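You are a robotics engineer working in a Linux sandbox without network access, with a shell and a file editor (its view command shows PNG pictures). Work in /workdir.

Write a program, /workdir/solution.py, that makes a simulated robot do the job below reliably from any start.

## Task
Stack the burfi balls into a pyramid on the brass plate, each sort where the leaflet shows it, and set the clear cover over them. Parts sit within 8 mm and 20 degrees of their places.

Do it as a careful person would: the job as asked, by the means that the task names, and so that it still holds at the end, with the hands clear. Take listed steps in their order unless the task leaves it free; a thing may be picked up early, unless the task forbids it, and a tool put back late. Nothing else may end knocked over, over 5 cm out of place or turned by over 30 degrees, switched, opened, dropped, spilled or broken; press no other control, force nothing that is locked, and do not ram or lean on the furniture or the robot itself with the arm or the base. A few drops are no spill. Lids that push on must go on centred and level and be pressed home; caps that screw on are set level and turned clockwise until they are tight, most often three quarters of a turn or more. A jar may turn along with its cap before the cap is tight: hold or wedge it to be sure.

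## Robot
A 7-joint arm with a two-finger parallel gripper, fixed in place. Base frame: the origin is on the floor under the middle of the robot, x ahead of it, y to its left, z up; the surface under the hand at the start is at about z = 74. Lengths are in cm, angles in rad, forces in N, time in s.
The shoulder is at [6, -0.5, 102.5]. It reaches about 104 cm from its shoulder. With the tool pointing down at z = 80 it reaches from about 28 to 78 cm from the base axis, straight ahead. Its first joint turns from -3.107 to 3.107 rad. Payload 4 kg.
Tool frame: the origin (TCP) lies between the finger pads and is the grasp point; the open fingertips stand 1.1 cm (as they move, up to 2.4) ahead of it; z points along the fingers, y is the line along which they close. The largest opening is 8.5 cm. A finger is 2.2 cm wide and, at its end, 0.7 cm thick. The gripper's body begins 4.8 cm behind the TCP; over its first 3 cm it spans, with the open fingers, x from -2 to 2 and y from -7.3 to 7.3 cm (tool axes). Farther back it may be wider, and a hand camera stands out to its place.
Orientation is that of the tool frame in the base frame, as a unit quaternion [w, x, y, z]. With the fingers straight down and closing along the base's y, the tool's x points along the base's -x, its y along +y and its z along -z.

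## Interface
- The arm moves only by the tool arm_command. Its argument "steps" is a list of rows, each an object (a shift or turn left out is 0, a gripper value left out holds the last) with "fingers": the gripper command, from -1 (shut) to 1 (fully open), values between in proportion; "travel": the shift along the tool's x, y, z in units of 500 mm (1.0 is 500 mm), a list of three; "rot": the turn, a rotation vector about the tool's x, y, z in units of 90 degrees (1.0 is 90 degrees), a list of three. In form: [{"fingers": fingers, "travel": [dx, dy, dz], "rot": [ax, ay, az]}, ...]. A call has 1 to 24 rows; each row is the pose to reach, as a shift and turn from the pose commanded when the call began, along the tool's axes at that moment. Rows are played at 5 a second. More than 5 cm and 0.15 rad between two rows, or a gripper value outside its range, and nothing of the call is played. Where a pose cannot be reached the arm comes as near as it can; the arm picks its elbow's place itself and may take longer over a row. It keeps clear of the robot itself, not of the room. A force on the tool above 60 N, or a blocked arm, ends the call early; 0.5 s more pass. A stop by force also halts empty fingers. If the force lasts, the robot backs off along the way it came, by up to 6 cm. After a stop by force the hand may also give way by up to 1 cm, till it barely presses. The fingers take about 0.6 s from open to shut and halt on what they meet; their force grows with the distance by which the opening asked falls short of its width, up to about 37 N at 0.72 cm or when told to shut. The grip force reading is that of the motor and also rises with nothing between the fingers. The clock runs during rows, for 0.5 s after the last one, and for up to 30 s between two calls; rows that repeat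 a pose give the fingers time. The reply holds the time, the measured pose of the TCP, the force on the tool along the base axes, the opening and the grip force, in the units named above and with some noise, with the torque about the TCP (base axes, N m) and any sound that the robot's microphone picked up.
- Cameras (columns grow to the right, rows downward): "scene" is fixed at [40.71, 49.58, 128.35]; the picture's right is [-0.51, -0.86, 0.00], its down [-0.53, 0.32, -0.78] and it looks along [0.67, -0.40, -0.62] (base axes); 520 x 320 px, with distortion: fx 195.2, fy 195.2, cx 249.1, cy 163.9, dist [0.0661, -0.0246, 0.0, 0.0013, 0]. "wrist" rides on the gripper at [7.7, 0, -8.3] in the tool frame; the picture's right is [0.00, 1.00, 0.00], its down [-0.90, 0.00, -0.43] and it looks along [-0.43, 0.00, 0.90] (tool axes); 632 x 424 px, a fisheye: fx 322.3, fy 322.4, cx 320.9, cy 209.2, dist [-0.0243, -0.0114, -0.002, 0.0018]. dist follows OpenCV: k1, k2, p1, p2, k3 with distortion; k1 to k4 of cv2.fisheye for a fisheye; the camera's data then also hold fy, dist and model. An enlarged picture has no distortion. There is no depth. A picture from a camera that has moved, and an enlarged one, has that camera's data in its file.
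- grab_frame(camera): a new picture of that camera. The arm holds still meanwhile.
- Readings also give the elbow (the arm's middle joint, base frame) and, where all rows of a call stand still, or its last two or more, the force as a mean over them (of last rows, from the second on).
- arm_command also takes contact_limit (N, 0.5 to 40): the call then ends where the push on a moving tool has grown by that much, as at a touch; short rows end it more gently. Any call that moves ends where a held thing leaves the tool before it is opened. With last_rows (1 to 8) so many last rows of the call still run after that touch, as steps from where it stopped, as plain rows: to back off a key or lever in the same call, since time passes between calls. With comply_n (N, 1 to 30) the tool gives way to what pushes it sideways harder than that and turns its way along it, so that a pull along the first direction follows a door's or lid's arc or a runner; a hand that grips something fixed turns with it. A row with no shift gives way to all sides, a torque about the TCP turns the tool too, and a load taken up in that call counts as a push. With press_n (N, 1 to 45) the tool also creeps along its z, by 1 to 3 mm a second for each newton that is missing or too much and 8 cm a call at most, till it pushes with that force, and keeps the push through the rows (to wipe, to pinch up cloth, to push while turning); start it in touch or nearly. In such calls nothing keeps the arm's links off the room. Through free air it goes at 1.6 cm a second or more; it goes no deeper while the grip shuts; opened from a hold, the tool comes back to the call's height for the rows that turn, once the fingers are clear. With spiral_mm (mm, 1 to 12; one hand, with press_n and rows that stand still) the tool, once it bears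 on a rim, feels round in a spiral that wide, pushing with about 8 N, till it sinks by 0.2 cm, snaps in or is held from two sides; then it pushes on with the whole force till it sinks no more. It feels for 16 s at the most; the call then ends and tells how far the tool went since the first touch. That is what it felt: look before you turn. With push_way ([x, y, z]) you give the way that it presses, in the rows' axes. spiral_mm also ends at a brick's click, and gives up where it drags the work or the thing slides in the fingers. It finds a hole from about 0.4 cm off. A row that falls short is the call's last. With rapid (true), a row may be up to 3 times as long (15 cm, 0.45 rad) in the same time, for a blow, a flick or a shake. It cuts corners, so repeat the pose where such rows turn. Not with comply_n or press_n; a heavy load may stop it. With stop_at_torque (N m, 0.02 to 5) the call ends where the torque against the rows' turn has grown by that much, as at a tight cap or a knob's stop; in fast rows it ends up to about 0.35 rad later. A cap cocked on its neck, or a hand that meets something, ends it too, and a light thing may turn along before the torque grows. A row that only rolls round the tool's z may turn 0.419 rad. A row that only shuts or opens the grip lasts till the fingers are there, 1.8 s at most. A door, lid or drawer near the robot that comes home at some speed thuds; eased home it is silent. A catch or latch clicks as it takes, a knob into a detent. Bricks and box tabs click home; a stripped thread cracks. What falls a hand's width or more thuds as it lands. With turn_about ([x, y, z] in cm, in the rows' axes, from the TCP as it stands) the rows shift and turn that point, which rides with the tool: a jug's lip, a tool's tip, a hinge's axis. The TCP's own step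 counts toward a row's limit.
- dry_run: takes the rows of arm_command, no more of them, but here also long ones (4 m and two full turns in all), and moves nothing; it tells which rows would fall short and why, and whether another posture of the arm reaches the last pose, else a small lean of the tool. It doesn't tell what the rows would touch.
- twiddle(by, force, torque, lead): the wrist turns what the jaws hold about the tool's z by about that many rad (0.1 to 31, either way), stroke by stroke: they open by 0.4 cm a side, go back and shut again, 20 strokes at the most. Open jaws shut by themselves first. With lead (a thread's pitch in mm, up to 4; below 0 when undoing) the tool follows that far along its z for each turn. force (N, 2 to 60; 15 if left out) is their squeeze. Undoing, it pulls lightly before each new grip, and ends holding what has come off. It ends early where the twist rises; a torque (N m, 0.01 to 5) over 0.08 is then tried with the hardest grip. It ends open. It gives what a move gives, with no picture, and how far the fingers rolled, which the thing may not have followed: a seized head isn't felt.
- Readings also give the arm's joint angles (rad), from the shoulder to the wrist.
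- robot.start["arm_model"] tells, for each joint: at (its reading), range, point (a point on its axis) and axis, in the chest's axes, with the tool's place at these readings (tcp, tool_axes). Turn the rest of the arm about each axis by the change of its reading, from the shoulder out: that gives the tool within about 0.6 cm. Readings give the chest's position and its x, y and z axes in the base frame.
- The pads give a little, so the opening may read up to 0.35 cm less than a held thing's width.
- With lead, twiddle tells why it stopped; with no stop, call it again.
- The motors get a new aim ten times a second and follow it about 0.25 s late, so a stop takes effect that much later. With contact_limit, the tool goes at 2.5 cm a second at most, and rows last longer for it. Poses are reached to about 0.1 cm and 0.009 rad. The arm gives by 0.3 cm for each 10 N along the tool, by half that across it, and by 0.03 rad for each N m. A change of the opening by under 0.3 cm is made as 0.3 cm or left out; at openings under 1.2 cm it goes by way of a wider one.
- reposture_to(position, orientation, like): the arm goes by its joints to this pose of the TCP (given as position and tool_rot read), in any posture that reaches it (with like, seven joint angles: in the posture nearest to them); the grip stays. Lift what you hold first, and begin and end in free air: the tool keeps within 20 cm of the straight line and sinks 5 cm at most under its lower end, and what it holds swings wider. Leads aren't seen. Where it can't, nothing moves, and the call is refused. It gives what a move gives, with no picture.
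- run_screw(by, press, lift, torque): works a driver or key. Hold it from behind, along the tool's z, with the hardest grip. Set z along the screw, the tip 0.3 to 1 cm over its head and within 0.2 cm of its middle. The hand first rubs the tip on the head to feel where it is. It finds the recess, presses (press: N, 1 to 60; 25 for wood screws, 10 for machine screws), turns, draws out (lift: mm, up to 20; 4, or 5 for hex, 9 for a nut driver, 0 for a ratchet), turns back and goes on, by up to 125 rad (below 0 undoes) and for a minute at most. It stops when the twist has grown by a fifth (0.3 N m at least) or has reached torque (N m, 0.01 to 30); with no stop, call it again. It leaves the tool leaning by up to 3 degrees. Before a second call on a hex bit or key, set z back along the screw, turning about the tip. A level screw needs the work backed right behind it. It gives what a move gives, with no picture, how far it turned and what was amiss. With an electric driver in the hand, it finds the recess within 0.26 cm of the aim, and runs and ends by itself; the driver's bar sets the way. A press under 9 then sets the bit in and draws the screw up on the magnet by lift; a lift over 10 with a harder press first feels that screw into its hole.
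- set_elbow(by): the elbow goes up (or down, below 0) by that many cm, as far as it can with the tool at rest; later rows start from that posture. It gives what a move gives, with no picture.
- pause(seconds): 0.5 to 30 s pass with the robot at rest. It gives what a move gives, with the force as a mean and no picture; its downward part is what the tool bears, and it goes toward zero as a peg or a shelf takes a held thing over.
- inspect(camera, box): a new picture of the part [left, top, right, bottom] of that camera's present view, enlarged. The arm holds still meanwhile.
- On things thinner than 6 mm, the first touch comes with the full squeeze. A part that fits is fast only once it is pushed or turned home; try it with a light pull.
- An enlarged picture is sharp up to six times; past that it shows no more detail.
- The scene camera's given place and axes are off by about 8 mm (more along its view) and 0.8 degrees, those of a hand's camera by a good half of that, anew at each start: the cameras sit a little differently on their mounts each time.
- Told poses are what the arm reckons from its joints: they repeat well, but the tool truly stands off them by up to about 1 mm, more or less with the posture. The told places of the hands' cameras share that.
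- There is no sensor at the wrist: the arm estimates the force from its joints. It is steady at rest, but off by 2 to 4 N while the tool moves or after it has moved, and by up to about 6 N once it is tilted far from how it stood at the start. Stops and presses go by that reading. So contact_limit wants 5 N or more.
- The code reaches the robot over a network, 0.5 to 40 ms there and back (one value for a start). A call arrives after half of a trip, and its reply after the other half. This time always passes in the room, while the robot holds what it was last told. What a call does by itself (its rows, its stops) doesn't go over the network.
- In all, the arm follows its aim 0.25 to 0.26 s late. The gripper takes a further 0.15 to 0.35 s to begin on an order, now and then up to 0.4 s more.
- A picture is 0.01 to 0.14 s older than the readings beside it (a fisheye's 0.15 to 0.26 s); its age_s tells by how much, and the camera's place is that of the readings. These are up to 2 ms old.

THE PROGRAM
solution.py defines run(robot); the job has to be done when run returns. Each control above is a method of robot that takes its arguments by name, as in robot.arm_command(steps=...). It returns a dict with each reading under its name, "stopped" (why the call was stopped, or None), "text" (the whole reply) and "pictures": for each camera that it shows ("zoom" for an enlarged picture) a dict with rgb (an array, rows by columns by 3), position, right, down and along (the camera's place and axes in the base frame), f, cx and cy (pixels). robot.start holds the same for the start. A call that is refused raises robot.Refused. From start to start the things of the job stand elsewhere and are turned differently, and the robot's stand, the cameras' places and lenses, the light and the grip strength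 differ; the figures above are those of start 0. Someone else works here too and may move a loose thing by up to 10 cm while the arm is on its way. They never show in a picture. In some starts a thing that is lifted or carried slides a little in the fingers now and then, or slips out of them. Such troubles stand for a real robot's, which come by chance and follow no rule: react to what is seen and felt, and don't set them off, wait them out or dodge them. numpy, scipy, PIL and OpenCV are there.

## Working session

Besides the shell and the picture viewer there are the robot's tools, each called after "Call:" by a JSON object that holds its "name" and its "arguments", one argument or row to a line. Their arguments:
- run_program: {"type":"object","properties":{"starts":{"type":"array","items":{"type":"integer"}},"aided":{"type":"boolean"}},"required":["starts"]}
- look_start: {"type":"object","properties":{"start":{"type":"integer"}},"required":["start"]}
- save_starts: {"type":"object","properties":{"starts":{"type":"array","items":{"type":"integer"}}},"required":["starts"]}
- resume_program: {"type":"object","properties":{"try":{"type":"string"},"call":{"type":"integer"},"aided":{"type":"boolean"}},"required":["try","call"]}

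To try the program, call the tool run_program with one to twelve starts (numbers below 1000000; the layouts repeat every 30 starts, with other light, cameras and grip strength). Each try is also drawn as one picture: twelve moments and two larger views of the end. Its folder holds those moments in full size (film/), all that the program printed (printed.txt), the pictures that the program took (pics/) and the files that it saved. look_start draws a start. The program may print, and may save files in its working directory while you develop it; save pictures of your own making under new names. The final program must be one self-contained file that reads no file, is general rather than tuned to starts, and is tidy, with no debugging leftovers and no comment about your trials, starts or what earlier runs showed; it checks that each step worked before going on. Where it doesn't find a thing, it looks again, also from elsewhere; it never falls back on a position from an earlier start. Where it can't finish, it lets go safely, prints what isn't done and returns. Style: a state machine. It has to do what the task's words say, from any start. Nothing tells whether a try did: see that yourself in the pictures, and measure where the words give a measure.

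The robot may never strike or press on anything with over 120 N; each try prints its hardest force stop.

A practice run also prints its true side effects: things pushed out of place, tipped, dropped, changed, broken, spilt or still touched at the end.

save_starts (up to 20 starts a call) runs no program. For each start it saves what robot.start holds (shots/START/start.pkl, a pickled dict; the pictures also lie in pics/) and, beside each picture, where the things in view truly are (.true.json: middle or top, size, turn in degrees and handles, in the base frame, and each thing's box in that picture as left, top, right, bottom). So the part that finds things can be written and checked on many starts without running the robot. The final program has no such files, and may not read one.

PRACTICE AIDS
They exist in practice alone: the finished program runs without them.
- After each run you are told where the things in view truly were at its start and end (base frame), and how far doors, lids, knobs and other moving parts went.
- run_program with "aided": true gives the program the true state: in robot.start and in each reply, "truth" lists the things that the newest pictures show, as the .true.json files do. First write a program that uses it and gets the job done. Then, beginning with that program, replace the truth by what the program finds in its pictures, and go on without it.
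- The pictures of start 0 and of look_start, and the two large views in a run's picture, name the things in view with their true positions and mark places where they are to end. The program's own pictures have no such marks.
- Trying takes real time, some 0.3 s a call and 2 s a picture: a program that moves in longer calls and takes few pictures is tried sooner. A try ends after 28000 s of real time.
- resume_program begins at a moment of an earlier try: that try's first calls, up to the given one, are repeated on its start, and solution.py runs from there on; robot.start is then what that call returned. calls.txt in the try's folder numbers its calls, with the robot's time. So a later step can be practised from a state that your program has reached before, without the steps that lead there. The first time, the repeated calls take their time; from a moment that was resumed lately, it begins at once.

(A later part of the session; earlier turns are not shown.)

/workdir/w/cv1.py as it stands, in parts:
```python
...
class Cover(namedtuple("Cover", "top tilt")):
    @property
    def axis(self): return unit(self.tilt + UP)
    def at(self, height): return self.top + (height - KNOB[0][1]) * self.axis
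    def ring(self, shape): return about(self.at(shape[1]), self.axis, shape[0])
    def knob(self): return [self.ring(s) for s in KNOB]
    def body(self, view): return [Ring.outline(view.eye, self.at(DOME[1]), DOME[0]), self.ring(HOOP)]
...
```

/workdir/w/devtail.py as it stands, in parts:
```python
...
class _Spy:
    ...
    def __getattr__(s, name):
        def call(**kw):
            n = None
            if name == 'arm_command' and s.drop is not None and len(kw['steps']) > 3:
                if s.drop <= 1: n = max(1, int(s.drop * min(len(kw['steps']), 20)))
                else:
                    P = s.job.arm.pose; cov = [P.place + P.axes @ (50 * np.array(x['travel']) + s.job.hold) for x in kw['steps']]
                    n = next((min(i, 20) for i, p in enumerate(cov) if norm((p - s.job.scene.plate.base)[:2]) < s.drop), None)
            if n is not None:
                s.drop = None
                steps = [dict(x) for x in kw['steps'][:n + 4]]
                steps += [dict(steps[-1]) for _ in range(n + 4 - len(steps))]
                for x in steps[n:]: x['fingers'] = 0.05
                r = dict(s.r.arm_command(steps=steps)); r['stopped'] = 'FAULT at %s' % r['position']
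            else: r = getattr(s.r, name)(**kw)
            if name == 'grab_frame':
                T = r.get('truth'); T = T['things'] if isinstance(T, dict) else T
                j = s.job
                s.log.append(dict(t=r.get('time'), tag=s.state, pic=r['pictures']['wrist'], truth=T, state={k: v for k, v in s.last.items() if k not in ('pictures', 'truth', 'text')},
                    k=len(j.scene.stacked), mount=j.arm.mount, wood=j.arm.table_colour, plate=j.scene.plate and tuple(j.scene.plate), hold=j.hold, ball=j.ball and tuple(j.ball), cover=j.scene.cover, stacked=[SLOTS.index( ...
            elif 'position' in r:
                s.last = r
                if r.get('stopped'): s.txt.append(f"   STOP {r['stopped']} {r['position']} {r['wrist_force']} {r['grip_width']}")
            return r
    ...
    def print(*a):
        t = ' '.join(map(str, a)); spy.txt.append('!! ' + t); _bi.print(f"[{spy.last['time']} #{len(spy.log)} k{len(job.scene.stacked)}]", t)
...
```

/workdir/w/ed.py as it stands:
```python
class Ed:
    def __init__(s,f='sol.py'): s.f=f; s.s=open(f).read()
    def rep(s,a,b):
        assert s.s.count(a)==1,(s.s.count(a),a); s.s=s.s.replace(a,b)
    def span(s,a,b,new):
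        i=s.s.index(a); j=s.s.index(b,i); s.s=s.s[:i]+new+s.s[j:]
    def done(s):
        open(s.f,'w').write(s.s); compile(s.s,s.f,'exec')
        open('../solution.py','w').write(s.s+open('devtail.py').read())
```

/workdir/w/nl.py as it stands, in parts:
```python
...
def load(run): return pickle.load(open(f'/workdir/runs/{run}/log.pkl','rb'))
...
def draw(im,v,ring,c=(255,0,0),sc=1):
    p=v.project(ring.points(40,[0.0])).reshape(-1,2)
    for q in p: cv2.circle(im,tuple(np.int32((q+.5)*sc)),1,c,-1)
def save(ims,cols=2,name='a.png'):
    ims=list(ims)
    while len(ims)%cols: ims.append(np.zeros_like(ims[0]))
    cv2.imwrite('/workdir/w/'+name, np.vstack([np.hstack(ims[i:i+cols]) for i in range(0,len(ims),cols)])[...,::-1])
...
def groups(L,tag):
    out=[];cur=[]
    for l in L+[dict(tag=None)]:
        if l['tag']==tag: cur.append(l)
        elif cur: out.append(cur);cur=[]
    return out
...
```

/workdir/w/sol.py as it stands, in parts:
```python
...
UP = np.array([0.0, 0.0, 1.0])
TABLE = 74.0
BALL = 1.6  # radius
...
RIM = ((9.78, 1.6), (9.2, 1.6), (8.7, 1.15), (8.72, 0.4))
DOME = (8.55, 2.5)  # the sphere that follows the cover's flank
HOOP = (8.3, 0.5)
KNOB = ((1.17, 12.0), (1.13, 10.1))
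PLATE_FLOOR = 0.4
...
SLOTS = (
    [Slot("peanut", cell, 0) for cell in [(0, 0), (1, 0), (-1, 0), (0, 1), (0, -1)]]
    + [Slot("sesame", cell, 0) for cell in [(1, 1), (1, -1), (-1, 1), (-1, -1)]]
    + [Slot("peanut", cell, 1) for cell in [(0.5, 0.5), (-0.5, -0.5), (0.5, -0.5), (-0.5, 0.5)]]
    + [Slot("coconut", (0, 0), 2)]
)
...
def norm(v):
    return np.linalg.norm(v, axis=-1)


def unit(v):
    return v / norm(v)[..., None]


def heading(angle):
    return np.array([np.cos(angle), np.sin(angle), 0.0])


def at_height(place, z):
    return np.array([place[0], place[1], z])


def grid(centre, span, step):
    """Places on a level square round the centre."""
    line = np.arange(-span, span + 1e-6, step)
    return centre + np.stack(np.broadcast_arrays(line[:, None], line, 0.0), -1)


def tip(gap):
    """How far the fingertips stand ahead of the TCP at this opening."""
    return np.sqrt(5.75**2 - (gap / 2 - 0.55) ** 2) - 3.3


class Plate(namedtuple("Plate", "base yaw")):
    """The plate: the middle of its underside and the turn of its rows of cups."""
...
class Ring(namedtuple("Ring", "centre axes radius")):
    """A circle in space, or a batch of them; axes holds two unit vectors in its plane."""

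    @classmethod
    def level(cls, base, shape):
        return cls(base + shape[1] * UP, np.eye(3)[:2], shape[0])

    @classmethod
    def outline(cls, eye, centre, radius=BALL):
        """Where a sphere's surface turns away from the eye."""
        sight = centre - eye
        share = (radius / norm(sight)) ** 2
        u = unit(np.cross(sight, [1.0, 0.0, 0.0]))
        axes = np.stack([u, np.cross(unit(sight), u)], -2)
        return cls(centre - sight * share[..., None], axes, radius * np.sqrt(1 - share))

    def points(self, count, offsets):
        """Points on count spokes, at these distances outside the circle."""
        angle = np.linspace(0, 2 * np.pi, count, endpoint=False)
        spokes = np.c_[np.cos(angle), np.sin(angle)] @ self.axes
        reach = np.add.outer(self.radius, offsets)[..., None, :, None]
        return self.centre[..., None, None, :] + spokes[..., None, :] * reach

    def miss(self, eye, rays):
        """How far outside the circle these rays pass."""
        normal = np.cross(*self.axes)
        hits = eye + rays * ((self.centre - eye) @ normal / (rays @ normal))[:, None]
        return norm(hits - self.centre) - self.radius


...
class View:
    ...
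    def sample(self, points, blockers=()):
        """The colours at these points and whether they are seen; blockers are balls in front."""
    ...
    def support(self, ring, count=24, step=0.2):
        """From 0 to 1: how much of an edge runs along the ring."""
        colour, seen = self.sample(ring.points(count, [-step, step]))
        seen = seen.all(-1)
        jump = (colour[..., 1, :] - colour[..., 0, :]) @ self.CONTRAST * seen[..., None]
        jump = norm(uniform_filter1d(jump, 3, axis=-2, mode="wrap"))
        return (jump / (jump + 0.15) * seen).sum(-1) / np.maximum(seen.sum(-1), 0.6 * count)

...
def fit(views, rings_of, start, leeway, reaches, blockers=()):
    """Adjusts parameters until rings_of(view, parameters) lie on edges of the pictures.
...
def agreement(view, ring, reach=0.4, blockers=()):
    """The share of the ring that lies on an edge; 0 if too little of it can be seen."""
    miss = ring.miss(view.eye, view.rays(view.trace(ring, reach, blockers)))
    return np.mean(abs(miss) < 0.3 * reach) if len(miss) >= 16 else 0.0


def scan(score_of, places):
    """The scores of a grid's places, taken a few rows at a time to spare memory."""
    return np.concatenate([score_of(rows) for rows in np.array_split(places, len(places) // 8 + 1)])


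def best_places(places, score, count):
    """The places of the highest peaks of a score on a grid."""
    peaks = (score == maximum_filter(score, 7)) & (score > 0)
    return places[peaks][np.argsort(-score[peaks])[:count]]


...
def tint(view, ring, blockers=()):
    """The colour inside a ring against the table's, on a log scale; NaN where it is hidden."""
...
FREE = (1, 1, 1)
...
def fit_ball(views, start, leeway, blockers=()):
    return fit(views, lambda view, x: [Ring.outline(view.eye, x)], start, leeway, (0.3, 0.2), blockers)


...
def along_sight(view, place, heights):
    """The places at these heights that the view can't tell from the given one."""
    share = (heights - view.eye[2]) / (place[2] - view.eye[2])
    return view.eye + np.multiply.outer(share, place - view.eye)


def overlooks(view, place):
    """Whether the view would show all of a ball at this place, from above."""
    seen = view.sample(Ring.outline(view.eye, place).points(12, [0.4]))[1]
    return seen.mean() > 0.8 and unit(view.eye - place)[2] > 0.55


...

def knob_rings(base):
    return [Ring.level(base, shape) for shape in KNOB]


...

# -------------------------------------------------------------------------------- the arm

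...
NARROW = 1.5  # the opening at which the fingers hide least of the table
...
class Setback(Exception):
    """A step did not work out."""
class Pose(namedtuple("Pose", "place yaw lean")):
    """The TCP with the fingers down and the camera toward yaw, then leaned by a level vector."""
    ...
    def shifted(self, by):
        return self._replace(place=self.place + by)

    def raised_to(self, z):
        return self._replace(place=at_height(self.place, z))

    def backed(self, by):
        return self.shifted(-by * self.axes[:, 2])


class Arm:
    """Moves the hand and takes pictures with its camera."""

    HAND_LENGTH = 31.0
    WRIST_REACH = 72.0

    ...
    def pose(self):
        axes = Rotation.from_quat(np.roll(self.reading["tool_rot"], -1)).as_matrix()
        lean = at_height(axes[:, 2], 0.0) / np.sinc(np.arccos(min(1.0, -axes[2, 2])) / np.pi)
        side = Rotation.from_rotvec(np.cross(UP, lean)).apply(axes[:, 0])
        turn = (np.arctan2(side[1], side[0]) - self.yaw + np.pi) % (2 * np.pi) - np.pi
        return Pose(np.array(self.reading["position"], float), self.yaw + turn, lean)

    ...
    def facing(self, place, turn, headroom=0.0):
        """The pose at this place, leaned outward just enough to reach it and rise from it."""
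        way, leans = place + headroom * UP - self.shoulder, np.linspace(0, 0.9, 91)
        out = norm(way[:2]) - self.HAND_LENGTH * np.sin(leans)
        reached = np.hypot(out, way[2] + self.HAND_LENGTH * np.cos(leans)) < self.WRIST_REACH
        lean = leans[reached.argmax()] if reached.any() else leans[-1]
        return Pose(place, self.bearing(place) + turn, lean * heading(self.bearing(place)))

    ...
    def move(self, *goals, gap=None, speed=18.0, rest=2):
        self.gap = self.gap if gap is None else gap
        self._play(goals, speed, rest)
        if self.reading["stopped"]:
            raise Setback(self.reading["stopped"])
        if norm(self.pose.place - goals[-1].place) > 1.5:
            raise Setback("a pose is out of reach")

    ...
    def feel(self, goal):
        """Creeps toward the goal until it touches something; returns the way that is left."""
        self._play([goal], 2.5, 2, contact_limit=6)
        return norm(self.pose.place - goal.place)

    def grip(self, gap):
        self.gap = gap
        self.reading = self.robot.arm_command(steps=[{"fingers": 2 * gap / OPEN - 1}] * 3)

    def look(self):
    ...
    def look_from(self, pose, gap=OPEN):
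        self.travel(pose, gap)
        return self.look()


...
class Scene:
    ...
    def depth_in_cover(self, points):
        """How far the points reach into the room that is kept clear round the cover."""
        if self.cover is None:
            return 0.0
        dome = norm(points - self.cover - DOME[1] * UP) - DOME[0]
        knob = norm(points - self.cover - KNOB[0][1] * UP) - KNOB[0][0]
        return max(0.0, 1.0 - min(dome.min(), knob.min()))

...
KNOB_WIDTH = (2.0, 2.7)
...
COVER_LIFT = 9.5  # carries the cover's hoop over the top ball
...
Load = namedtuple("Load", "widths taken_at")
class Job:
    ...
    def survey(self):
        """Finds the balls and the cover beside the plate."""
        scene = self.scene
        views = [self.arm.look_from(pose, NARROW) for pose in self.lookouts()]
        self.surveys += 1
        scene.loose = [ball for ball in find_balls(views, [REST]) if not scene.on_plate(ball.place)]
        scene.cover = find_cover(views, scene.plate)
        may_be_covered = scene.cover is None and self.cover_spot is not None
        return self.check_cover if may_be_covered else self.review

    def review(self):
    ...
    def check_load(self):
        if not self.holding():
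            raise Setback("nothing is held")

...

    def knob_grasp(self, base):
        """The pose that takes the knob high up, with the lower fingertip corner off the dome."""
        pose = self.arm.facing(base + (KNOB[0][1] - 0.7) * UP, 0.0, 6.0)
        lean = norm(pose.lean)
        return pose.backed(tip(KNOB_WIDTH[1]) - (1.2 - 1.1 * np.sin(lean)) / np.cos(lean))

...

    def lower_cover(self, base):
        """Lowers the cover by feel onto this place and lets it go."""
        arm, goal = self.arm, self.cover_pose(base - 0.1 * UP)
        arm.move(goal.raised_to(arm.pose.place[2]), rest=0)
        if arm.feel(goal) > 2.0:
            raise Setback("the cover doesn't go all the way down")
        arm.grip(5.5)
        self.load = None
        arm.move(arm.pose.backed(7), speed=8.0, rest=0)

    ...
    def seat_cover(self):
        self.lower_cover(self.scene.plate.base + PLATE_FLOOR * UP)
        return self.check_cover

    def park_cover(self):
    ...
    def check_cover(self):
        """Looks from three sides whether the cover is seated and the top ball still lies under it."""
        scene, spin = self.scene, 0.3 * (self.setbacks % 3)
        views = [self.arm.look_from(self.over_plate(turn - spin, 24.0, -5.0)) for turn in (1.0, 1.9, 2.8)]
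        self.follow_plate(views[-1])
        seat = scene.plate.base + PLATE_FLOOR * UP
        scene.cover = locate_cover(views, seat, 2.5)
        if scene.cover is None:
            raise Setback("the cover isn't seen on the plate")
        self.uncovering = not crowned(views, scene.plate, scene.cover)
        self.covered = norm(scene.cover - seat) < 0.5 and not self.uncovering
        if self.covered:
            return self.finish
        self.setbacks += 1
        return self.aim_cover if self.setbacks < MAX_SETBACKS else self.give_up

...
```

```bash
cd /workdir/w && python - <<'EOF'
from ed import Ed
e=Ed()
e.rep('''HOOP = (8.3, 0.5)
''','')
e.span('''    @classmethod
    def outline(cls, eye''','''    def points(self''','''    @classmethod
    def about(cls, centre, normal, radius):
        u = unit(np.cross(normal, [1.0, 0.0, 0.0]))
        return cls(centre, np.stack([u, np.cross(normal, u)], -2), radius)

    @classmethod
    def outline(cls, eye, centre, radius=BALL):
        """Where a sphere's surface turns away from the eye."""
        sight = centre - eye
        share = (radius / norm(sight)) ** 2
        return cls.about(centre - sight * share[..., None], unit(sight), radius * np.sqrt(1 - share))

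''')
e.span('''def knob_rings(base):''','''# -------------------------------------------------------------------------------- the arm''','''KNOB_TOP = TABLE + KNOB[0][1]  # of the cover standing on the table
NO_TILT = np.zeros(3)


class Cover(namedtuple("Cover", "top tilt")):
    """The cover: the middle of its knob's top, and the level shift of its axis per cm of rise."""

    @property
    def axis(self):
        return unit(UP + self.tilt)

    def at(self, height):
        """The point of the axis this high over the underside."""
        return self.top + (height - KNOB[0][1]) * self.axis

    def knob(self):
        return [Ring.about(self.at(height), self.axis, radius) for radius, height in KNOB]

    def dome(self, view):
        return Ring.outline(view.eye, self.at(DOME[1]), DOME[0])


def knob_support(views, cover):
    return np.mean([view.support(ring, 24, 0.12) for view in views for ring in cover.knob()], 0)


def dome_support(views, cover):
    return np.mean([view.support(cover.dome(view), 36, 0.3) for view in views], 0)


def cover_seen(view, cover):
    """Whether dome and knob are outlined, the knob coloured like brass or washed out by glare."""
    top = cover.knob()[0]
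    colour = tint(view, top)
    brass = colour.yellow > 0.2 or colour.light > 0.15
    return brass and view.support(top) > 0.45 and dome_support([view], cover) > 0.35


def seek_knob(views, near, span):
    """The cover, shifted by up to span to where its knob fits best; sideways only in one view."""
    heights = np.arange(-span, span + 0.1, 0.2) if len(views) > 1 else [0.0]
    tops = grid(near.top, span, 0.15)[..., None, :] + np.outer(heights, UP)
    score = scan(lambda rows: knob_support(views, Cover(rows, near.tilt)), tops)
    return Cover(tops.reshape(-1, 3)[score.argmax()], near.tilt)


def locate_cover(views, near, span):
    """The cover's pose from several views; None unless most of them show it within span."""

    def rings(view, x):
        cover = Cover(x[:3], at_height(x[3:], 0.0))
        return cover.knob() + [cover.dome(view)]

    top, tilts = seek_knob(views, near, span).top, grid(NO_TILT, 0.42, 0.02).reshape(-1, 3)
    tilt = tilts[dome_support(views, Cover(top, tilts)).argmax()]
    x = fit(views, rings, np.r_[top, tilt[:2]], (1, 1, 1, 0.1, 0.1), (0.3, 0.2))
    cover = Cover(x[:3], at_height(x[3:], 0.0))
    seen = np.mean([cover_seen(view, cover) for view in views]) > 0.6
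    return cover if seen and dome_support(views, cover) > 0.45 else None


def find_cover(views):
    """The cover, wherever it stands or leans, if at least two views show it; else None."""
    sightings = []
    for view in views:
        tops = grid(at_height(view.eye, KNOB_TOP + 0.5), 1.5 * (view.eye[2] - KNOB_TOP), 0.3)
        colour, seen = view.sample(tops)
        brass = seen & ((colour[..., 1] > 1.18 * colour[..., 2]) | (colour[..., 1] > 1.1))
        score = np.zeros(brass.shape)
        score[brass] = view.support(Cover(tops[brass], NO_TILT).knob()[0], 12, 0.25)
        for top in best_places(tops, score, 6):
            witnesses = [v for v in views if overlooks(v, top)]
            if len(witnesses) > 1:
                line = along_sight(view, top, KNOB_TOP + np.arange(-0.3, 3.5, 0.15))
                score = knob_support(witnesses, Cover(line, NO_TILT))
                sightings.append((score.max(), witnesses, Cover(line[score.argmax()], NO_TILT)))
    sightings.sort(key=lambda sighting: -sighting[0])
    covers = (locate_cover(witnesses, near, 0.45) for _, witnesses, near in sightings[:8])
    return next(filter(None, covers), None)


def crowned(views, plate, cover):
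    """Whether the top ball is seen in its place through the cover; all others bear it."""
    place, knob = plate.place(SLOTS[-1]), [cover.at(np.mean(KNOB, 0)[1])]
    seated = fit_ball(views, place, FREE, knob)
    shares = [agreement(view, Ring.outline(view.eye, seated), 0.4, knob) for view in views]
    return norm(seated - place) < 0.7 and np.median(shares) > 0.45


''')
e.rep('''    @property
    def axes(self):
        upright =''','''    @classmethod
    def of(cls, place, axes, near_yaw):
        """The pose with these tool axes whose yaw lies within half a turn of the given one."""
        lean = at_height(axes[:, 2], 0.0) / np.sinc(np.arccos(min(1.0, -axes[2, 2])) / np.pi)
        side = Rotation.from_rotvec(np.cross(UP, lean)).apply(axes[:, 0])
        turn = (np.arctan2(side[1], side[0]) - near_yaw + np.pi) % (2 * np.pi) - np.pi
        return cls(place, near_yaw + turn, lean)

    @property
    def axes(self):
        upright =''')
e.rep('''        return self.shifted(-by * self.axes[:, 2])
''','''        return self.shifted(-by * self.axes[:, 2])

    def tipped(self, pivot, axis):
        """The pose after the upright through the pivot has been tipped over to this axis."""
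        angle = np.arccos(min(1.0, axis[2]))
        turn = Rotation.from_rotvec(np.cross(UP, axis) / np.sinc(angle / np.pi)).as_matrix()
        return Pose.of(pivot + turn @ (self.place - pivot), turn @ self.axes, self.yaw)
''')
e.span('''        lean = at_height(axes[:, 2], 0.0) / np.sinc(np.arccos(min(1.0, -axes[2, 2])) / np.pi)
        side = Rotation.from_rotvec(np.cross(UP, lean)).apply(axes[:, 0])
        turn = (np.arctan2(side[1], side[0]) - self.yaw''','''    @property
    def width''','''        return Pose.of(np.array(self.reading["position"], float), axes, self.yaw)

''')
e.rep('''        dome = norm(points - self.cover - DOME[1] * UP) - DOME[0]
        knob = norm(points - self.cover - KNOB[0][1] * UP) - KNOB[0][0]
''','''        dome = norm(points - self.cover.at(DOME[1])) - DOME[0]
        knob = norm(points - self.cover.top) - KNOB[0][0]
''')
e.rep('''        scene.cover = find_cover(views, scene.plate)
        may_be_covered = scene.cover is None and self.cover_spot is not None
        return self.check_cover if may_be_covered else self.review
''','''        scene.cover = find_cover(views)
        aside = scene.cover and norm(scene.cover.at(0.0) - scene.plate.base) > DOME[0] + RIM[2][0]
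        return self.review if aside or self.cover_spot is None else self.check_cover
''')
e.span('''    def knob_grasp(self, base):''','''    def lower_cover(self''','''    def slant(self):
        """How far the hand has to lean outward from the cover's axis to reach the knob."""
        cover = self.scene.cover
        pose = self.arm.facing(cover.at(KNOB[0][1] - 0.7), 0.0, 6.0)
        return max(0.0, norm(pose.lean) + cover.tilt @ heading(pose.yaw))

    def knob_grasp(self):
        """The pose that takes the knob high up, with the lower fingertip corner off the dome."""
        cover, slant = self.scene.cover, self.slant()
        bearing = self.arm.bearing(cover.top)
        pose = Pose(cover.top - 0.7 * UP, bearing, slant * heading(bearing))
        depth = (1.2 - 1.1 * np.sin(slant)) / np.cos(slant)
        return pose.backed(tip(KNOB_WIDTH[1]) - depth).tipped(cover.top, cover.axis)

    def aim_cover(self):
        """Measures the cover from three sides, the last being the way in."""
        arm, scene = self.arm, self.scene
        if scene.cover is None:
            raise Setback("no cover in sight")
        way = at_height(scene.cover.top - arm.shoulder, 0.0)
        lookout = at_height(arm.shoulder + unit(way) * min(norm(way), 62.0), TABLE + 28)
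        turns = np.array([2.0, 0.8]) + 0.3 * (self.setbacks % 3)
        views = [arm.look_from(arm.facing(lookout, turn), NARROW) for turn in turns]
        scene.cover = find_cover(views) or scene.cover
        arm.move(self.knob_grasp().backed(7), gap=5.5)
        views = [view for view in views if cover_seen(view, scene.cover)] + [arm.look()]
        cover = locate_cover(views, scene.cover, 1.2) if len(views) > 1 else None
        if cover is None:
            raise Setback("the cover isn't where it was")
        if norm(cover.tilt) < 0.03:
            on_table = abs(cover.top[2] - KNOB_TOP) < 0.25
            cover = Cover(at_height(cover.top, KNOB_TOP) if on_table else cover.top, NO_TILT)
        scene.cover = cover
        return self.pick_cover

    def pick_cover(self):
        arm, cover, grasp = self.arm, self.scene.cover, self.knob_grasp()
        arm.move(grasp.backed(4), speed=12.0, rest=0)
        if arm.feel(grasp) > 0.5:
            raise Setback("something is in the fingers' way")
        view = arm.look()
        now = seek_knob([view], cover, 0.9)
        if not cover_seen(view, now) or norm(now.top - cover.top) > 0.5:
            raise Setback("the knob isn't between the fingers")
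        self.hold = (cover.at(0.0) - arm.pose.place) @ arm.pose.axes * [1, 0, 1]
        self.load = Load(KNOB_WIDTH, arm.pose)
        arm.grip(0.0)
        self.check_load()
        if self.cover_spot is None:
            self.cover_spot = cover.at(0.0)
        return self.park_cover if self.uncovering else self.carry_cover

    def cover_pose(self, base):
        """The pose that holds the cover upright with its underside at this place."""
        bearing = self.arm.bearing(base)
        pose = Pose(base, bearing, self.slant() * heading(bearing))
        return pose.shifted(-pose.axes @ self.hold)

    def bring_cover(self, end):
        """Lifts the cover and brings it over this place, on the robot's side of the leaflet."""
        lifted = self.arm.pose.raised_to(self.load.taken_at.place[2] + COVER_LIFT)
        start = lifted.place + lifted.axes @ self.hold
        corners = [at_height(end, start[2])]
        if norm(corners[0] - start) > 15:
            beside = max(start, end, key=lambda place: norm((place - self.scene.plate.base)[:2]))
            corners.insert(0, np.array([min(start[0], end[0]) - 3, beside[1], start[2]]))
        self.arm.move(lifted, *map(self.cover_pose, corners), speed=10.0)
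        self.check_load()

''')
e.span('''        seat = scene.plate.base + PLATE_FLOOR * UP
        scene.cover = locate_cover''','''        if self.covered:''','''        scene.cover = find_cover(views) or scene.cover
        if scene.cover is None or not any(cover_seen(view, scene.cover) for view in views):
            raise Setback("the cover isn't seen on the plate")
        off = norm(scene.cover.at(0.0) - scene.plate.base - PLATE_FLOOR * UP)
        self.uncovering = not crowned(views, scene.plate, scene.cover)
        self.covered = off < 0.6 and norm(scene.cover.tilt) < 0.04 and not self.uncovering
''')
e.rep('''        self.lower_cover(self.scene.plate.base + PLATE_FLOOR * UP)
''','''        self.lower_cover(self.scene.plate.base + PLATE_FLOOR * UP)
        self.scene.cover = None
''')
e.done()
s=open('devtail.py').read().replace("cover=j.scene.cover,","cover=j.scene.cover and tuple(j.scene.cover),"); open('devtail.py','w').write(s)
EOF
cat > cv2t.py <<'EOF'
import os; os.environ['OMP_NUM_THREADS']='1';os.environ['OPENBLAS_NUM_THREADS']='1'
from nl import *
import glob,time
def tcover(g): return next((t for l in g for t in (l['truth'] or []) if 'cover' in t['name']),None)
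for run in sorted(sum([glob.glob(f'../runs/{a}_*/log.pkl') for a in sys.argv[1:]],[])):
    L=load(run.split('/')[-2])
    for tag in ('survey','check_cover'):
      for g in groups(L,tag)[:3 if tag=='survey' else 2]:
        t=tcover(g); vs=[view(l) for l in g]; t0=time.process_time(); c=M.find_cover(vs); dt=time.process_time()-t0
        s=f"{run.split('/')[-2]} {tag:11s} {dt:4.1f}s"
        if t: s+=f" tilt {t.get('tilt',0):2d}"
        if c:
            w=[v for v in vs if M.overlooks(v,c.top)]
            s+=f" est {np.degrees(np.arctan(M.norm(c.tilt))):4.1f} {c.at(6.1)-(t['centre'] if t else 0)} seen {sum(M.cover_seen(v,c) for v in w)}/{len(w)} dome {M.dome_support(w,c):.2f} knob {M.knob_support(w,c):.2f}"
            if tag=='check_cover': P=M.Plate(*g[-1]['plate']); s+=f" off {M.norm(c.at(0.)-P.base-.4*M.UP):.2f} crowned {M.crowned(vs,P,c)}"
        else: s+=' NONE'
        print(s,flush=True)
EOF
(timeout 570 python cv2t.py 013 > o0.txt 2>&1 &  timeout 570 python cv2t.py 011 012 > o1.txt 2>&1; wait); cat o0.txt o1.txt
```

```text
013_start68 survey       0.9s tilt  0 est  0.2 [-0.03 -0.05  0.07] seen 2/2 dome 0.57 knob 0.47
013_start68 survey       1.2s tilt  2 est  1.9 [ 0.09 -0.05 -0.02] seen 5/5 dome 0.55 knob 0.56
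013_start68 check_cover  0.3s tilt  0 est  0.3 [0.05 0.03 0.01] seen 3/3 dome 0.60 knob 0.55 off 0.03 crowned True
013_start69 survey       1.6s tilt  0 est  0.3 [-0.04 -0.11  0.06] seen 3/3 dome 0.52 knob 0.49
013_start69 survey       1.1s tilt  0 est  0.3 [-0.05 -0.09  0.14] seen 4/4 dome 0.51 knob 0.48
013_start69 survey       1.3s tilt  0 est  2.0 [ 0.29  0.01 -0.01] seen 5/5 dome 0.60 knob 0.54
013_start69 check_cover  0.3s tilt  0 est  1.1 [ 0.09 -0.19 -0.2 ] seen 3/3 dome 0.62 knob 0.54 off 0.22 crowned True
013_start70 survey       1.1s tilt  0 est  0.8 [-0.12 -0.02 -0.14] seen 3/3 dome 0.54 knob 0.51
013_start70 survey       1.4s tilt  5 est  4.3 [ 0.05 -0.04 -0.09] seen 6/6 dome 0.57 knob 0.51
013_start70 check_cover  0.4s tilt  4 est  3.9 [-0.04 -0.01 -0.15] seen 3/3 dome 0.59 knob 0.55 off 0.86 crowned True
013_start71 survey       0.9s tilt  0 est  0.3 [ 0.07 -0.01  0.04] seen 2/2 dome 0.51 knob 0.48
013_start71 survey       0.9s tilt  0 est  0.5 [-0.04 -0.01  0.06] seen 2/2 dome 0.50 knob 0.48
013_start71 survey       1.0s tilt 17 est 17.6 [ 0.06 -0.03 -0.03] seen 4/4 dome 0.58 knob 0.57
013_start71 check_cover  1.9s tilt 17 NONE
013_start71 check_cover  1.4s tilt 17 est 14.0 [-0.09  0.   -1.05] seen 2/2 dome 0.47 knob 0.31 off 10.77 crowned True
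013_start72 survey       1.1s tilt  0 est  0.3 [ 0.04 -0.04  0.  ] seen 4/4 dome 0.56 knob 0.51
013_start72 survey       1.1s tilt  0 est  0.4 [ 0.08 -0.08 -0.02] seen 5/5 dome 0.56 knob 0.55
013_start72 check_cover  0.3s tilt  0 est  1.7 [ 0.07  0.08 -0.12] seen 3/3 dome 0.61 knob 0.56 off 0.40 crowned True
013_start73 survey       1.4s tilt  0 est  0.1 [-0.06  0.06  0.09] seen 3/3 dome 0.58 knob 0.52
013_start73 survey       1.7s tilt 13 est 13.1 [-0.02 -0.06 -0.14] seen 7/7 dome 0.51 knob 0.48
013_start73 survey       1.7s tilt 13 est 13.5 [-0.05 -0.   -0.06] seen 6/6 dome 0.53 knob 0.50
013_start73 check_cover  0.3s tilt 13 est 15.3 [ 0.04  0.16 -0.11] seen 3/3 dome 0.53 knob 0.53 off 3.96 crowned True
013_start73 check_cover  0.3s tilt 13 est 14.1 [ 0.    0.11 -0.  ] seen 3/3 dome 0.51 knob 0.52 off 4.15 crowned True
013_start74 survey       1.3s tilt  0 est  0.6 [-0.01 -0.12 -0.05] seen 4/4 dome 0.55 knob 0.51
013_start74 survey       1.4s tilt  7 est  7.2 [ 0.04 -0.1  -0.04] seen 5/5 dome 0.55 knob 0.54
013_start74 survey       1.2s tilt  7 est  7.5 [ 0.04 -0.07 -0.03] seen 4/4 dome 0.57 knob 0.55
013_start74 check_cover  2.3s tilt  7 NONE
013_start75 survey       1.1s tilt  0 est  0.7 [ 0.01  0.05 -0.1 ] seen 3/3 dome 0.56 knob 0.48
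013_start75 survey       1.2s tilt 13 est 13.1 [ 0.02 -0.08 -0.09] seen 4/4 dome 0.53 knob 0.49
013_start75 survey       1.1s tilt 13 est 13.1 [-0.01 -0.08 -0.01] seen 3/3 dome 0.55 knob 0.48
013_start75 check_cover  0.3s tilt 13 est 13.7 [ 0.02  0.01 -0.06] seen 2/2 dome 0.52 knob 0.53 off 4.30 crowned True
013_start75 check_cover  0.4s tilt 13 est 14.1 [ 0.01  0.03 -0.06] seen 3/3 dome 0.50 knob 0.53 off 4.18 crowned True
013_start76 survey       0.9s tilt  0 est  0.2 [ 0.08 -0.02 -0.  ] seen 3/4 dome 0.43 knob 0.45
013_start76 survey       1.1s tilt 14 est 13.8 [ 0.11 -0.09 -0.05] seen 4/4 dome 0.52 knob 0.49
013_start76 survey       1.0s tilt 14 est 13.4 [ 0.1  -0.1   0.01] seen 4/4 dome 0.53 knob 0.48
013_start76 check_cover  0.3s tilt 14 est 13.5 [ 0.12 -0.12 -0.02] seen 2/2 dome 0.54 knob 0.52 off 4.27 crowned True
013_start76 check_cover  0.3s tilt 14 est 14.1 [ 0.19 -0.01  0.04] seen 3/3 dome 0.52 knob 0.53 off 4.15 crowned True
013_start77 survey       1.3s tilt  0 est  0.8 [-0.09 -0.05 -0.11] seen 4/4 dome 0.55 knob 0.49
013_start77 survey       1.2s tilt 12 est 12.0 [-0.01  0.03 -0.05] seen 5/5 dome 0.53 knob 0.51
013_start77 survey       1.1s tilt 12 est 11.9 [ 0.04  0.07 -0.01] seen 5/5 dome 0.55 knob 0.51
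013_start77 check_cover  0.4s tilt 12 est 12.3 [-0.1   0.05 -0.  ] seen 3/3 dome 0.54 knob 0.51 off 3.98 crowned True
013_start77 check_cover  0.3s tilt 12 est 12.4 [-0.1   0.04 -0.01] seen 3/3 dome 0.55 knob 0.49 off 3.93 crowned True
011_start14 survey       1.7s tilt  0 est  0.4 [ 0.06 -0.22 -0.04] seen 4/4 dome 0.55 knob 0.48
011_start14 check_cover  0.4s tilt  0 est  0.5 [ 0.1   0.   -0.05] seen 3/3 dome 0.55 knob 0.54 off 0.12 crowned True
011_start16 survey       1.7s tilt  0 est  0.5 [-0.1  -0.   -0.08] seen 3/3 dome 0.56 knob 0.49
011_start16 check_cover  0.4s tilt  0 est  1.3 [-0.12 -0.09 -0.06] seen 3/3 dome 0.59 knob 0.56 off 0.24 crowned True
011_start17 survey       1.7s tilt  0 est  0.6 [-0.08  0.13 -0.04] seen 4/5 dome 0.46 knob 0.46
011_start17 check_cover  0.4s tilt  0 est  1.2 [-0.11  0.11  0.08] seen 3/3 dome 0.62 knob 0.55 off 0.38 crowned True
011_start33 survey       1.2s tilt  0 est  0.5 [-0.08  0.03 -0.05] seen 3/3 dome 0.53 knob 0.46
011_start33 check_cover  0.3s tilt  0 est  0.6 [-0.05 -0.04 -0.01] seen 3/3 dome 0.61 knob 0.54 off 0.14 crowned True
011_start41 survey       1.1s tilt  0 est  0.1 [-0.02  0.03  0.03] seen 2/2 dome 0.50 knob 0.48
011_start41 check_cover  0.3s tilt  0 est  1.0 [-0.07 -0.   -0.07] seen 3/3 dome 0.57 knob 0.55 off 0.11 crowned True
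011_start43 survey       1.5s tilt  0 est  0.5 [-0.   -0.05  0.02] seen 3/3 dome 0.58 knob 0.51
011_start43 check_cover  0.3s tilt  0 est  0.1 [0.   0.09 0.08] seen 3/3 dome 0.66 knob 0.55 off 0.15 crowned True
011_start44 survey       1.1s tilt  0 est  0.5 [ 0.03 -0.04 -0.14] seen 4/4 dome 0.55 knob 0.50
011_start44 check_cover  0.3s tilt  0 est  0.7 [-0.13  0.03 -0.1 ] seen 3/3 dome 0.57 knob 0.55 off 0.26 crowned True
011_start46 survey       1.3s tilt  0 est  0.3 [-0.05 -0.01  0.02] seen 3/4 dome 0.46 knob 0.49
011_start46 survey       1.0s tilt  0 est  0.3 [-0.04 -0.14 -0.01] seen 2/2 dome 0.54 knob 0.51
011_start46 check_cover  0.4s tilt  0 est  2.0 [-0.05  0.16 -0.  ] seen 3/3 dome 0.58 knob 0.55 off 0.29 crowned True
011_start48 survey       1.1s tilt  0 est  0.6 [-0.03  0.01  0.01] seen 2/2 dome 0.50 knob 0.44
011_start48 check_cover  0.3s tilt  0 est  0.4 [-0.07  0.06  0.01] seen 3/3 dome 0.63 knob 0.55 off 0.21 crowned True
011_start6 survey       1.1s tilt  0 est  0.1 [0.03 0.11 0.04] seen 3/3 dome 0.52 knob 0.46
011_start6 check_cover  0.4s tilt  0 est  0.6 [ 0.02  0.   -0.05] seen 3/3 dome 0.60 knob 0.56 off 0.12 crowned True
012_start45 survey       1.0s tilt  0 est  0.1 [-0.02  0.07  0.07] seen 4/4 dome 0.54 knob 0.48
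012_start45 survey       1.0s tilt  0 est  0.2 [-0.07  0.12  0.02] seen 3/3 dome 0.55 knob 0.48
012_start45 survey       1.1s tilt  0 est  0.6 [ 0.02 -0.08 -0.09] seen 5/5 dome 0.53 knob 0.46
012_start45 check_cover  0.4s tilt  0 est  0.8 [-0.07 -0.08 -0.12] seen 3/3 dome 0.56 knob 0.54 off 0.19 crowned True
012_start49 survey       0.9s tilt  0 est  0.4 [-0.02  0.1   0.01] seen 3/3 dome 0.56 knob 0.49
012_start49 survey       1.1s tilt  0 est  0.2 [ 0.05  0.05 -0.01] seen 4/4 dome 0.55 knob 0.50
012_start49 survey       1.0s tilt  0 est  0.5 [-0.02  0.06 -0.02] seen 4/4 dome 0.57 knob 0.51
012_start49 check_cover  0.4s tilt  0 est  1.7 [-0.08  0.22 -0.07] seen 3/3 dome 0.62 knob 0.56 off 0.29 crowned True
012_start60 survey       1.0s tilt  0 est  0.0 [-0.12  0.1   0.07] seen 2/2 dome 0.57 knob 0.49
012_start60 survey       1.0s tilt  0 est  0.3 [-0.14  0.08 -0.05] seen 2/2 dome 0.54 knob 0.45
012_start60 survey       1.2s tilt  0 est  0.2 [-0.15  0.07  0.02] seen 4/4 dome 0.56 knob 0.48
012_start60 check_cover  0.4s tilt  0 est  0.4 [-0.22 -0.01  0.04] seen 3/3 dome 0.61 knob 0.54 off 0.12 crowned True
012_start61 survey       1.0s tilt  0 est  0.4 [ 0.09 -0.04 -0.03] seen 2/2 dome 0.51 knob 0.47
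012_start61 survey       3.2s tilt  0 NONE
012_start61 survey       1.2s tilt  0 est  0.4 [0.03 0.07 0.12] seen 4/4 dome 0.52 knob 0.48
012_start61 check_cover  0.3s tilt  0 est  0.6 [-0.01 -0.    0.02] seen 3/3 dome 0.60 knob 0.53 off 0.12 crowned True
012_start62 survey       1.6s tilt  0 est  0.2 [-0.06 -0.02 -0.03] seen 4/4 dome 0.52 knob 0.46
012_start62 survey       1.6s tilt  0 est  0.2 [-0.05 -0.02 -0.02] seen 2/2 dome 0.52 knob 0.45
012_start62 survey       0.9s tilt  0 est  0.4 [-0.09 -0.08 -0.1 ] seen 3/3 dome 0.51 knob 0.46
012_start62 check_cover  0.3s tilt  0 est  4.4 [ 0.02  0.4  -0.06] seen 3/3 dome 0.54 knob 0.55 off 0.76 crowned True
012_start63 survey       0.9s tilt  0 est  0.5 [-0.07  0.08  0.08] seen 3/3 dome 0.55 knob 0.49
012_start63 survey       1.0s tilt  0 est  0.6 [-0.07  0.06  0.01] seen 3/3 dome 0.55 knob 0.48
012_start63 survey       1.1s tilt  0 est  0.6 [-0.03 -0.   -0.06] seen 4/4 dome 0.53 knob 0.49
012_start63 check_cover  0.4s tilt  0 est  1.0 [-0.08  0.05 -0.03] seen 3/3 dome 0.60 knob 0.55 off 0.10 crowned True
012_start64 survey       1.1s tilt  0 est  0.5 [-0.05  0.01 -0.03] seen 4/4 dome 0.51 knob 0.45
012_start64 survey       1.0s tilt  0 est  0.3 [-0.01 -0.01 -0.07] seen 2/2 dome 0.52 knob 0.44
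012_start64 survey       1.1s tilt  0 est  0.3 [-0.04 -0.11 -0.08] seen 3/3 dome 0.50 knob 0.45
012_start64 check_cover  0.4s tilt  0 est  4.1 [-0.01  0.35 -0.09] seen 3/3 dome 0.55 knob 0.55 off 0.70 crowned True
012_start65 survey       1.1s tilt  0 est  0.3 [0.1  0.11 0.02] seen 3/3 dome 0.54 knob 0.48
012_start65 survey       1.0s tilt  0 est  0.1 [ 0.14  0.02 -0.05] seen 2/2 dome 0.55 knob 0.46
012_start65 survey       1.1s tilt  0 est  0.4 [ 0.09  0.04 -0.03] seen 4/4 dome 0.53 knob 0.48
012_start65 check_cover  0.3s tilt  0 est  2.1 [ 0.06  0.2  -0.06] seen 3/3 dome 0.58 knob 0.55 off 0.44 crowned True
012_start66 survey       1.2s tilt  0 est  0.2 [-0.13  0.02  0.04] seen 3/3 dome 0.51 knob 0.45
012_start66 survey       1.1s tilt  0 est  0.2 [-0.08 -0.1  -0.02] seen 3/3 dome 0.52 knob 0.46
012_start66 survey       1.0s tilt  0 est  0.1 [-0.1  -0.04 -0.05] seen 3/3 dome 0.50 knob 0.43
012_start67 survey       1.1s tilt  0 est  0.5 [-0.01 -0.06  0.04] seen 4/4 dome 0.55 knob 0.49
012_start67 survey       1.0s tilt  0 est  0.1 [-0.01 -0.08  0.01] seen 3/3 dome 0.56 knob 0.50
012_start67 survey       1.0s tilt  0 est  0.7 [-0.05 -0.11 -0.07] seen 3/3 dome 0.56 knob 0.49
012_start67 check_cover  0.3s tilt  0 est  1.1 [-0.11  0.01 -0.01] seen 3/3 dome 0.60 knob 0.56 off 0.33 crowned True
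```

```bash
cd /workdir/w && cat > cv3.py <<'EOF'
import os; os.environ['OMP_NUM_THREADS']='1';os.environ['OPENBLAS_NUM_THREADS']='1'
from nl import *
from sol import *
import glob
def tcover(g): return next((t for l in g for t in (l['truth'] or []) if 'cover' in t['name']),None)
L=load('012_start61'); g=groups(L,'survey')[1]; t=tcover(g); c=Cover(np.array(t['centre'])+5.9*UP,NO_TILT); print(t)
ims=[]
for l in g:
    v=view(l)
    if v.sample(c.top)[1]:
        print(overlooks(v,c.top), unit(v.eye-c.top)[2], cover_seen(v,c), knob_support([v],c), dome_support([v],c), np.array(tint(v,c.knob()[0])))
        im=l['pic']['rgb'].copy(); draw(im,v,c.dome(v)); ims.append(im)
save(ims,3)
def loc(views, near, hoop, half):
    def rings(view, x):
        cover = Cover(x[:3], at_height(x[3:], 0.0))
        return cover.knob() + [cover.dome(view)] + ([Ring.about(cover.at(hoop[1]),cover.axis,hoop[0])] if hoop else [])
    top, tilts = seek_knob(views, near, .45).top, grid(NO_TILT, 0.42, 0.02).reshape(-1, 3)
    C=Cover(top,tilts)
    sc=dome_support(views, C)
    if hoop: sc=sc+np.mean([v.support(Ring.about(C.at(hoop[1]),C.axis,hoop[0]),36,.3) for v in views],0)
    tilt = tilts[sc.argmax()]
    x = fit(views, rings, np.r_[top, tilt[:2]], (1, 1, 1, 0.1, 0.1), (0.3, 0.2))
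    return Cover(x[:3], at_height(x[3:], 0.0))
for run in sorted(glob.glob(f'../runs/01[0-3]_*/log.pkl')):
    L=load(run.split('/')[-2])
    for g in groups(L,'check_cover')[:1]:
        t=tcover(g)
        if not t or t.get('tilt',0)>5 or len(g)<3: continue
        vs=[view(l) for l in g]; near=Cover(np.array(t['centre'])+5.9*UP,NO_TILT)
        s=f"{run.split('/')[-2]:12s} {t.get('tilt',0)}"
        for hoop in (None,(8.3,.5),(8.3,.9)):
            c=loc(vs,near,hoop,0); s+=f" | {np.degrees(norm(c.tilt)):4.1f} z {c.top[2]-86.4:5.2f}"
        print(s,flush=True)
EOF
timeout 570 python cv3.py
```

```text
{'name': 'clear cover', 'centre': [54.7, -49.7, 80.1], 'size': [17.2, 17.2, 12.2], 'yaw': -143.0, 'tilt': 0, 'foot_top_z': [74.0, 86.2]}
True 0.6357627743951607 True 0.4803091883659363 0.4487125778198242 [-0.43 -0.1   0.55  0.03 -0.57]
True 0.8723403597615728 True 0.45728109280268353 0.4965510070323944 [-0.29 -0.08  0.46  0.02 -0.44]
010_start31  0 |  2.9 z -0.08 |  1.3 z -0.08 |  2.3 z  0.01
010_start32  0 |  2.8 z  0.01 |  0.9 z -0.05 |  2.1 z  0.22
010_start34  0 |  0.4 z -0.06 |  1.3 z  0.00 |  1.6 z  0.16
010_start35  0 |  2.1 z -0.08 |  1.4 z  0.22 |  1.9 z  0.12
010_start36  0 |  0.9 z -0.03 |  0.9 z -0.09 |  1.8 z -0.14
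010_start37  0 |  0.9 z -0.10 |  0.9 z -0.11 |  2.3 z  0.03
010_start38  0 |  0.9 z  0.04 |  0.9 z -0.03 |  2.0 z -0.09
010_start39  0 |  0.6 z -0.01 |  0.9 z -0.04 |  1.9 z  0.05
010_start40  0 |  0.4 z  0.02 |  0.9 z -0.02 |  1.9 z -0.04
010_start42  0 |  1.2 z -0.05 |  0.8 z -0.03 |  1.0 z  0.01
011_start14  0 |  0.6 z -0.03 |  0.8 z -0.11 |  1.7 z  0.28
011_start16  0 |  1.5 z -0.06 |  1.4 z -0.03 |  2.1 z -0.05
011_start17  0 |  2.0 z -0.08 |  1.1 z  0.02 |  2.0 z  0.01
011_start33  0 |  0.7 z -0.03 |  1.2 z  0.04 |  2.2 z  0.36
011_start41  0 |  1.0 z -0.07 |  1.0 z -0.07 |  2.0 z -0.06
011_start43  0 |  0.1 z  0.08 |  1.0 z  0.11 |  0.3 z  0.04
011_start44  0 |  0.7 z -0.10 |  3.4 z -0.15 |  2.1 z -0.09
011_start46  0 |  1.1 z -0.02 |  1.1 z -0.11 |  3.0 z  0.20
011_start48  0 |  0.4 z  0.00 |  1.4 z  0.19 |  1.7 z  0.01
011_start6   0 |  0.7 z -0.06 |  1.0 z -0.12 |  2.0 z -0.04
012_start45  0 |  3.1 z -0.10 |  1.1 z -0.05 |  2.0 z  0.03
012_start49  0 |  3.0 z -0.08 |  1.0 z -0.10 |  2.0 z  0.03
012_start60  0 |  0.4 z  0.02 |  1.1 z -0.15 |  2.0 z -0.12
012_start61  0 |  0.6 z -0.08 |  1.0 z -0.18 |  2.1 z -0.09
012_start62  0 |  4.9 z -0.08 |  2.8 z  0.04 |  2.0 z  0.00
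012_start63  0 |  0.9 z -0.02 |  1.1 z -0.02 |  1.9 z -0.04
012_start64  0 |  0.6 z  0.08 |  1.2 z -0.06 |  2.0 z -0.06
012_start65  0 |  2.1 z -0.05 |  0.9 z  0.22 |  1.9 z -0.00
012_start67  0 |  1.2 z  0.02 |  1.0 z -0.12 |  1.4 z -0.03
013_start68  0 |  0.2 z  0.01 |  0.8 z -0.09 |  1.7 z -0.11
013_start69  0 |  1.2 z -0.18 |  1.2 z -0.02 |  1.8 z -0.08
013_start70  4 |  3.5 z  0.46 |  4.1 z  0.55 |  4.8 z  0.46
013_start72  0 |  0.8 z -0.06 |  0.9 z -0.02 |  0.6 z  0.13
```

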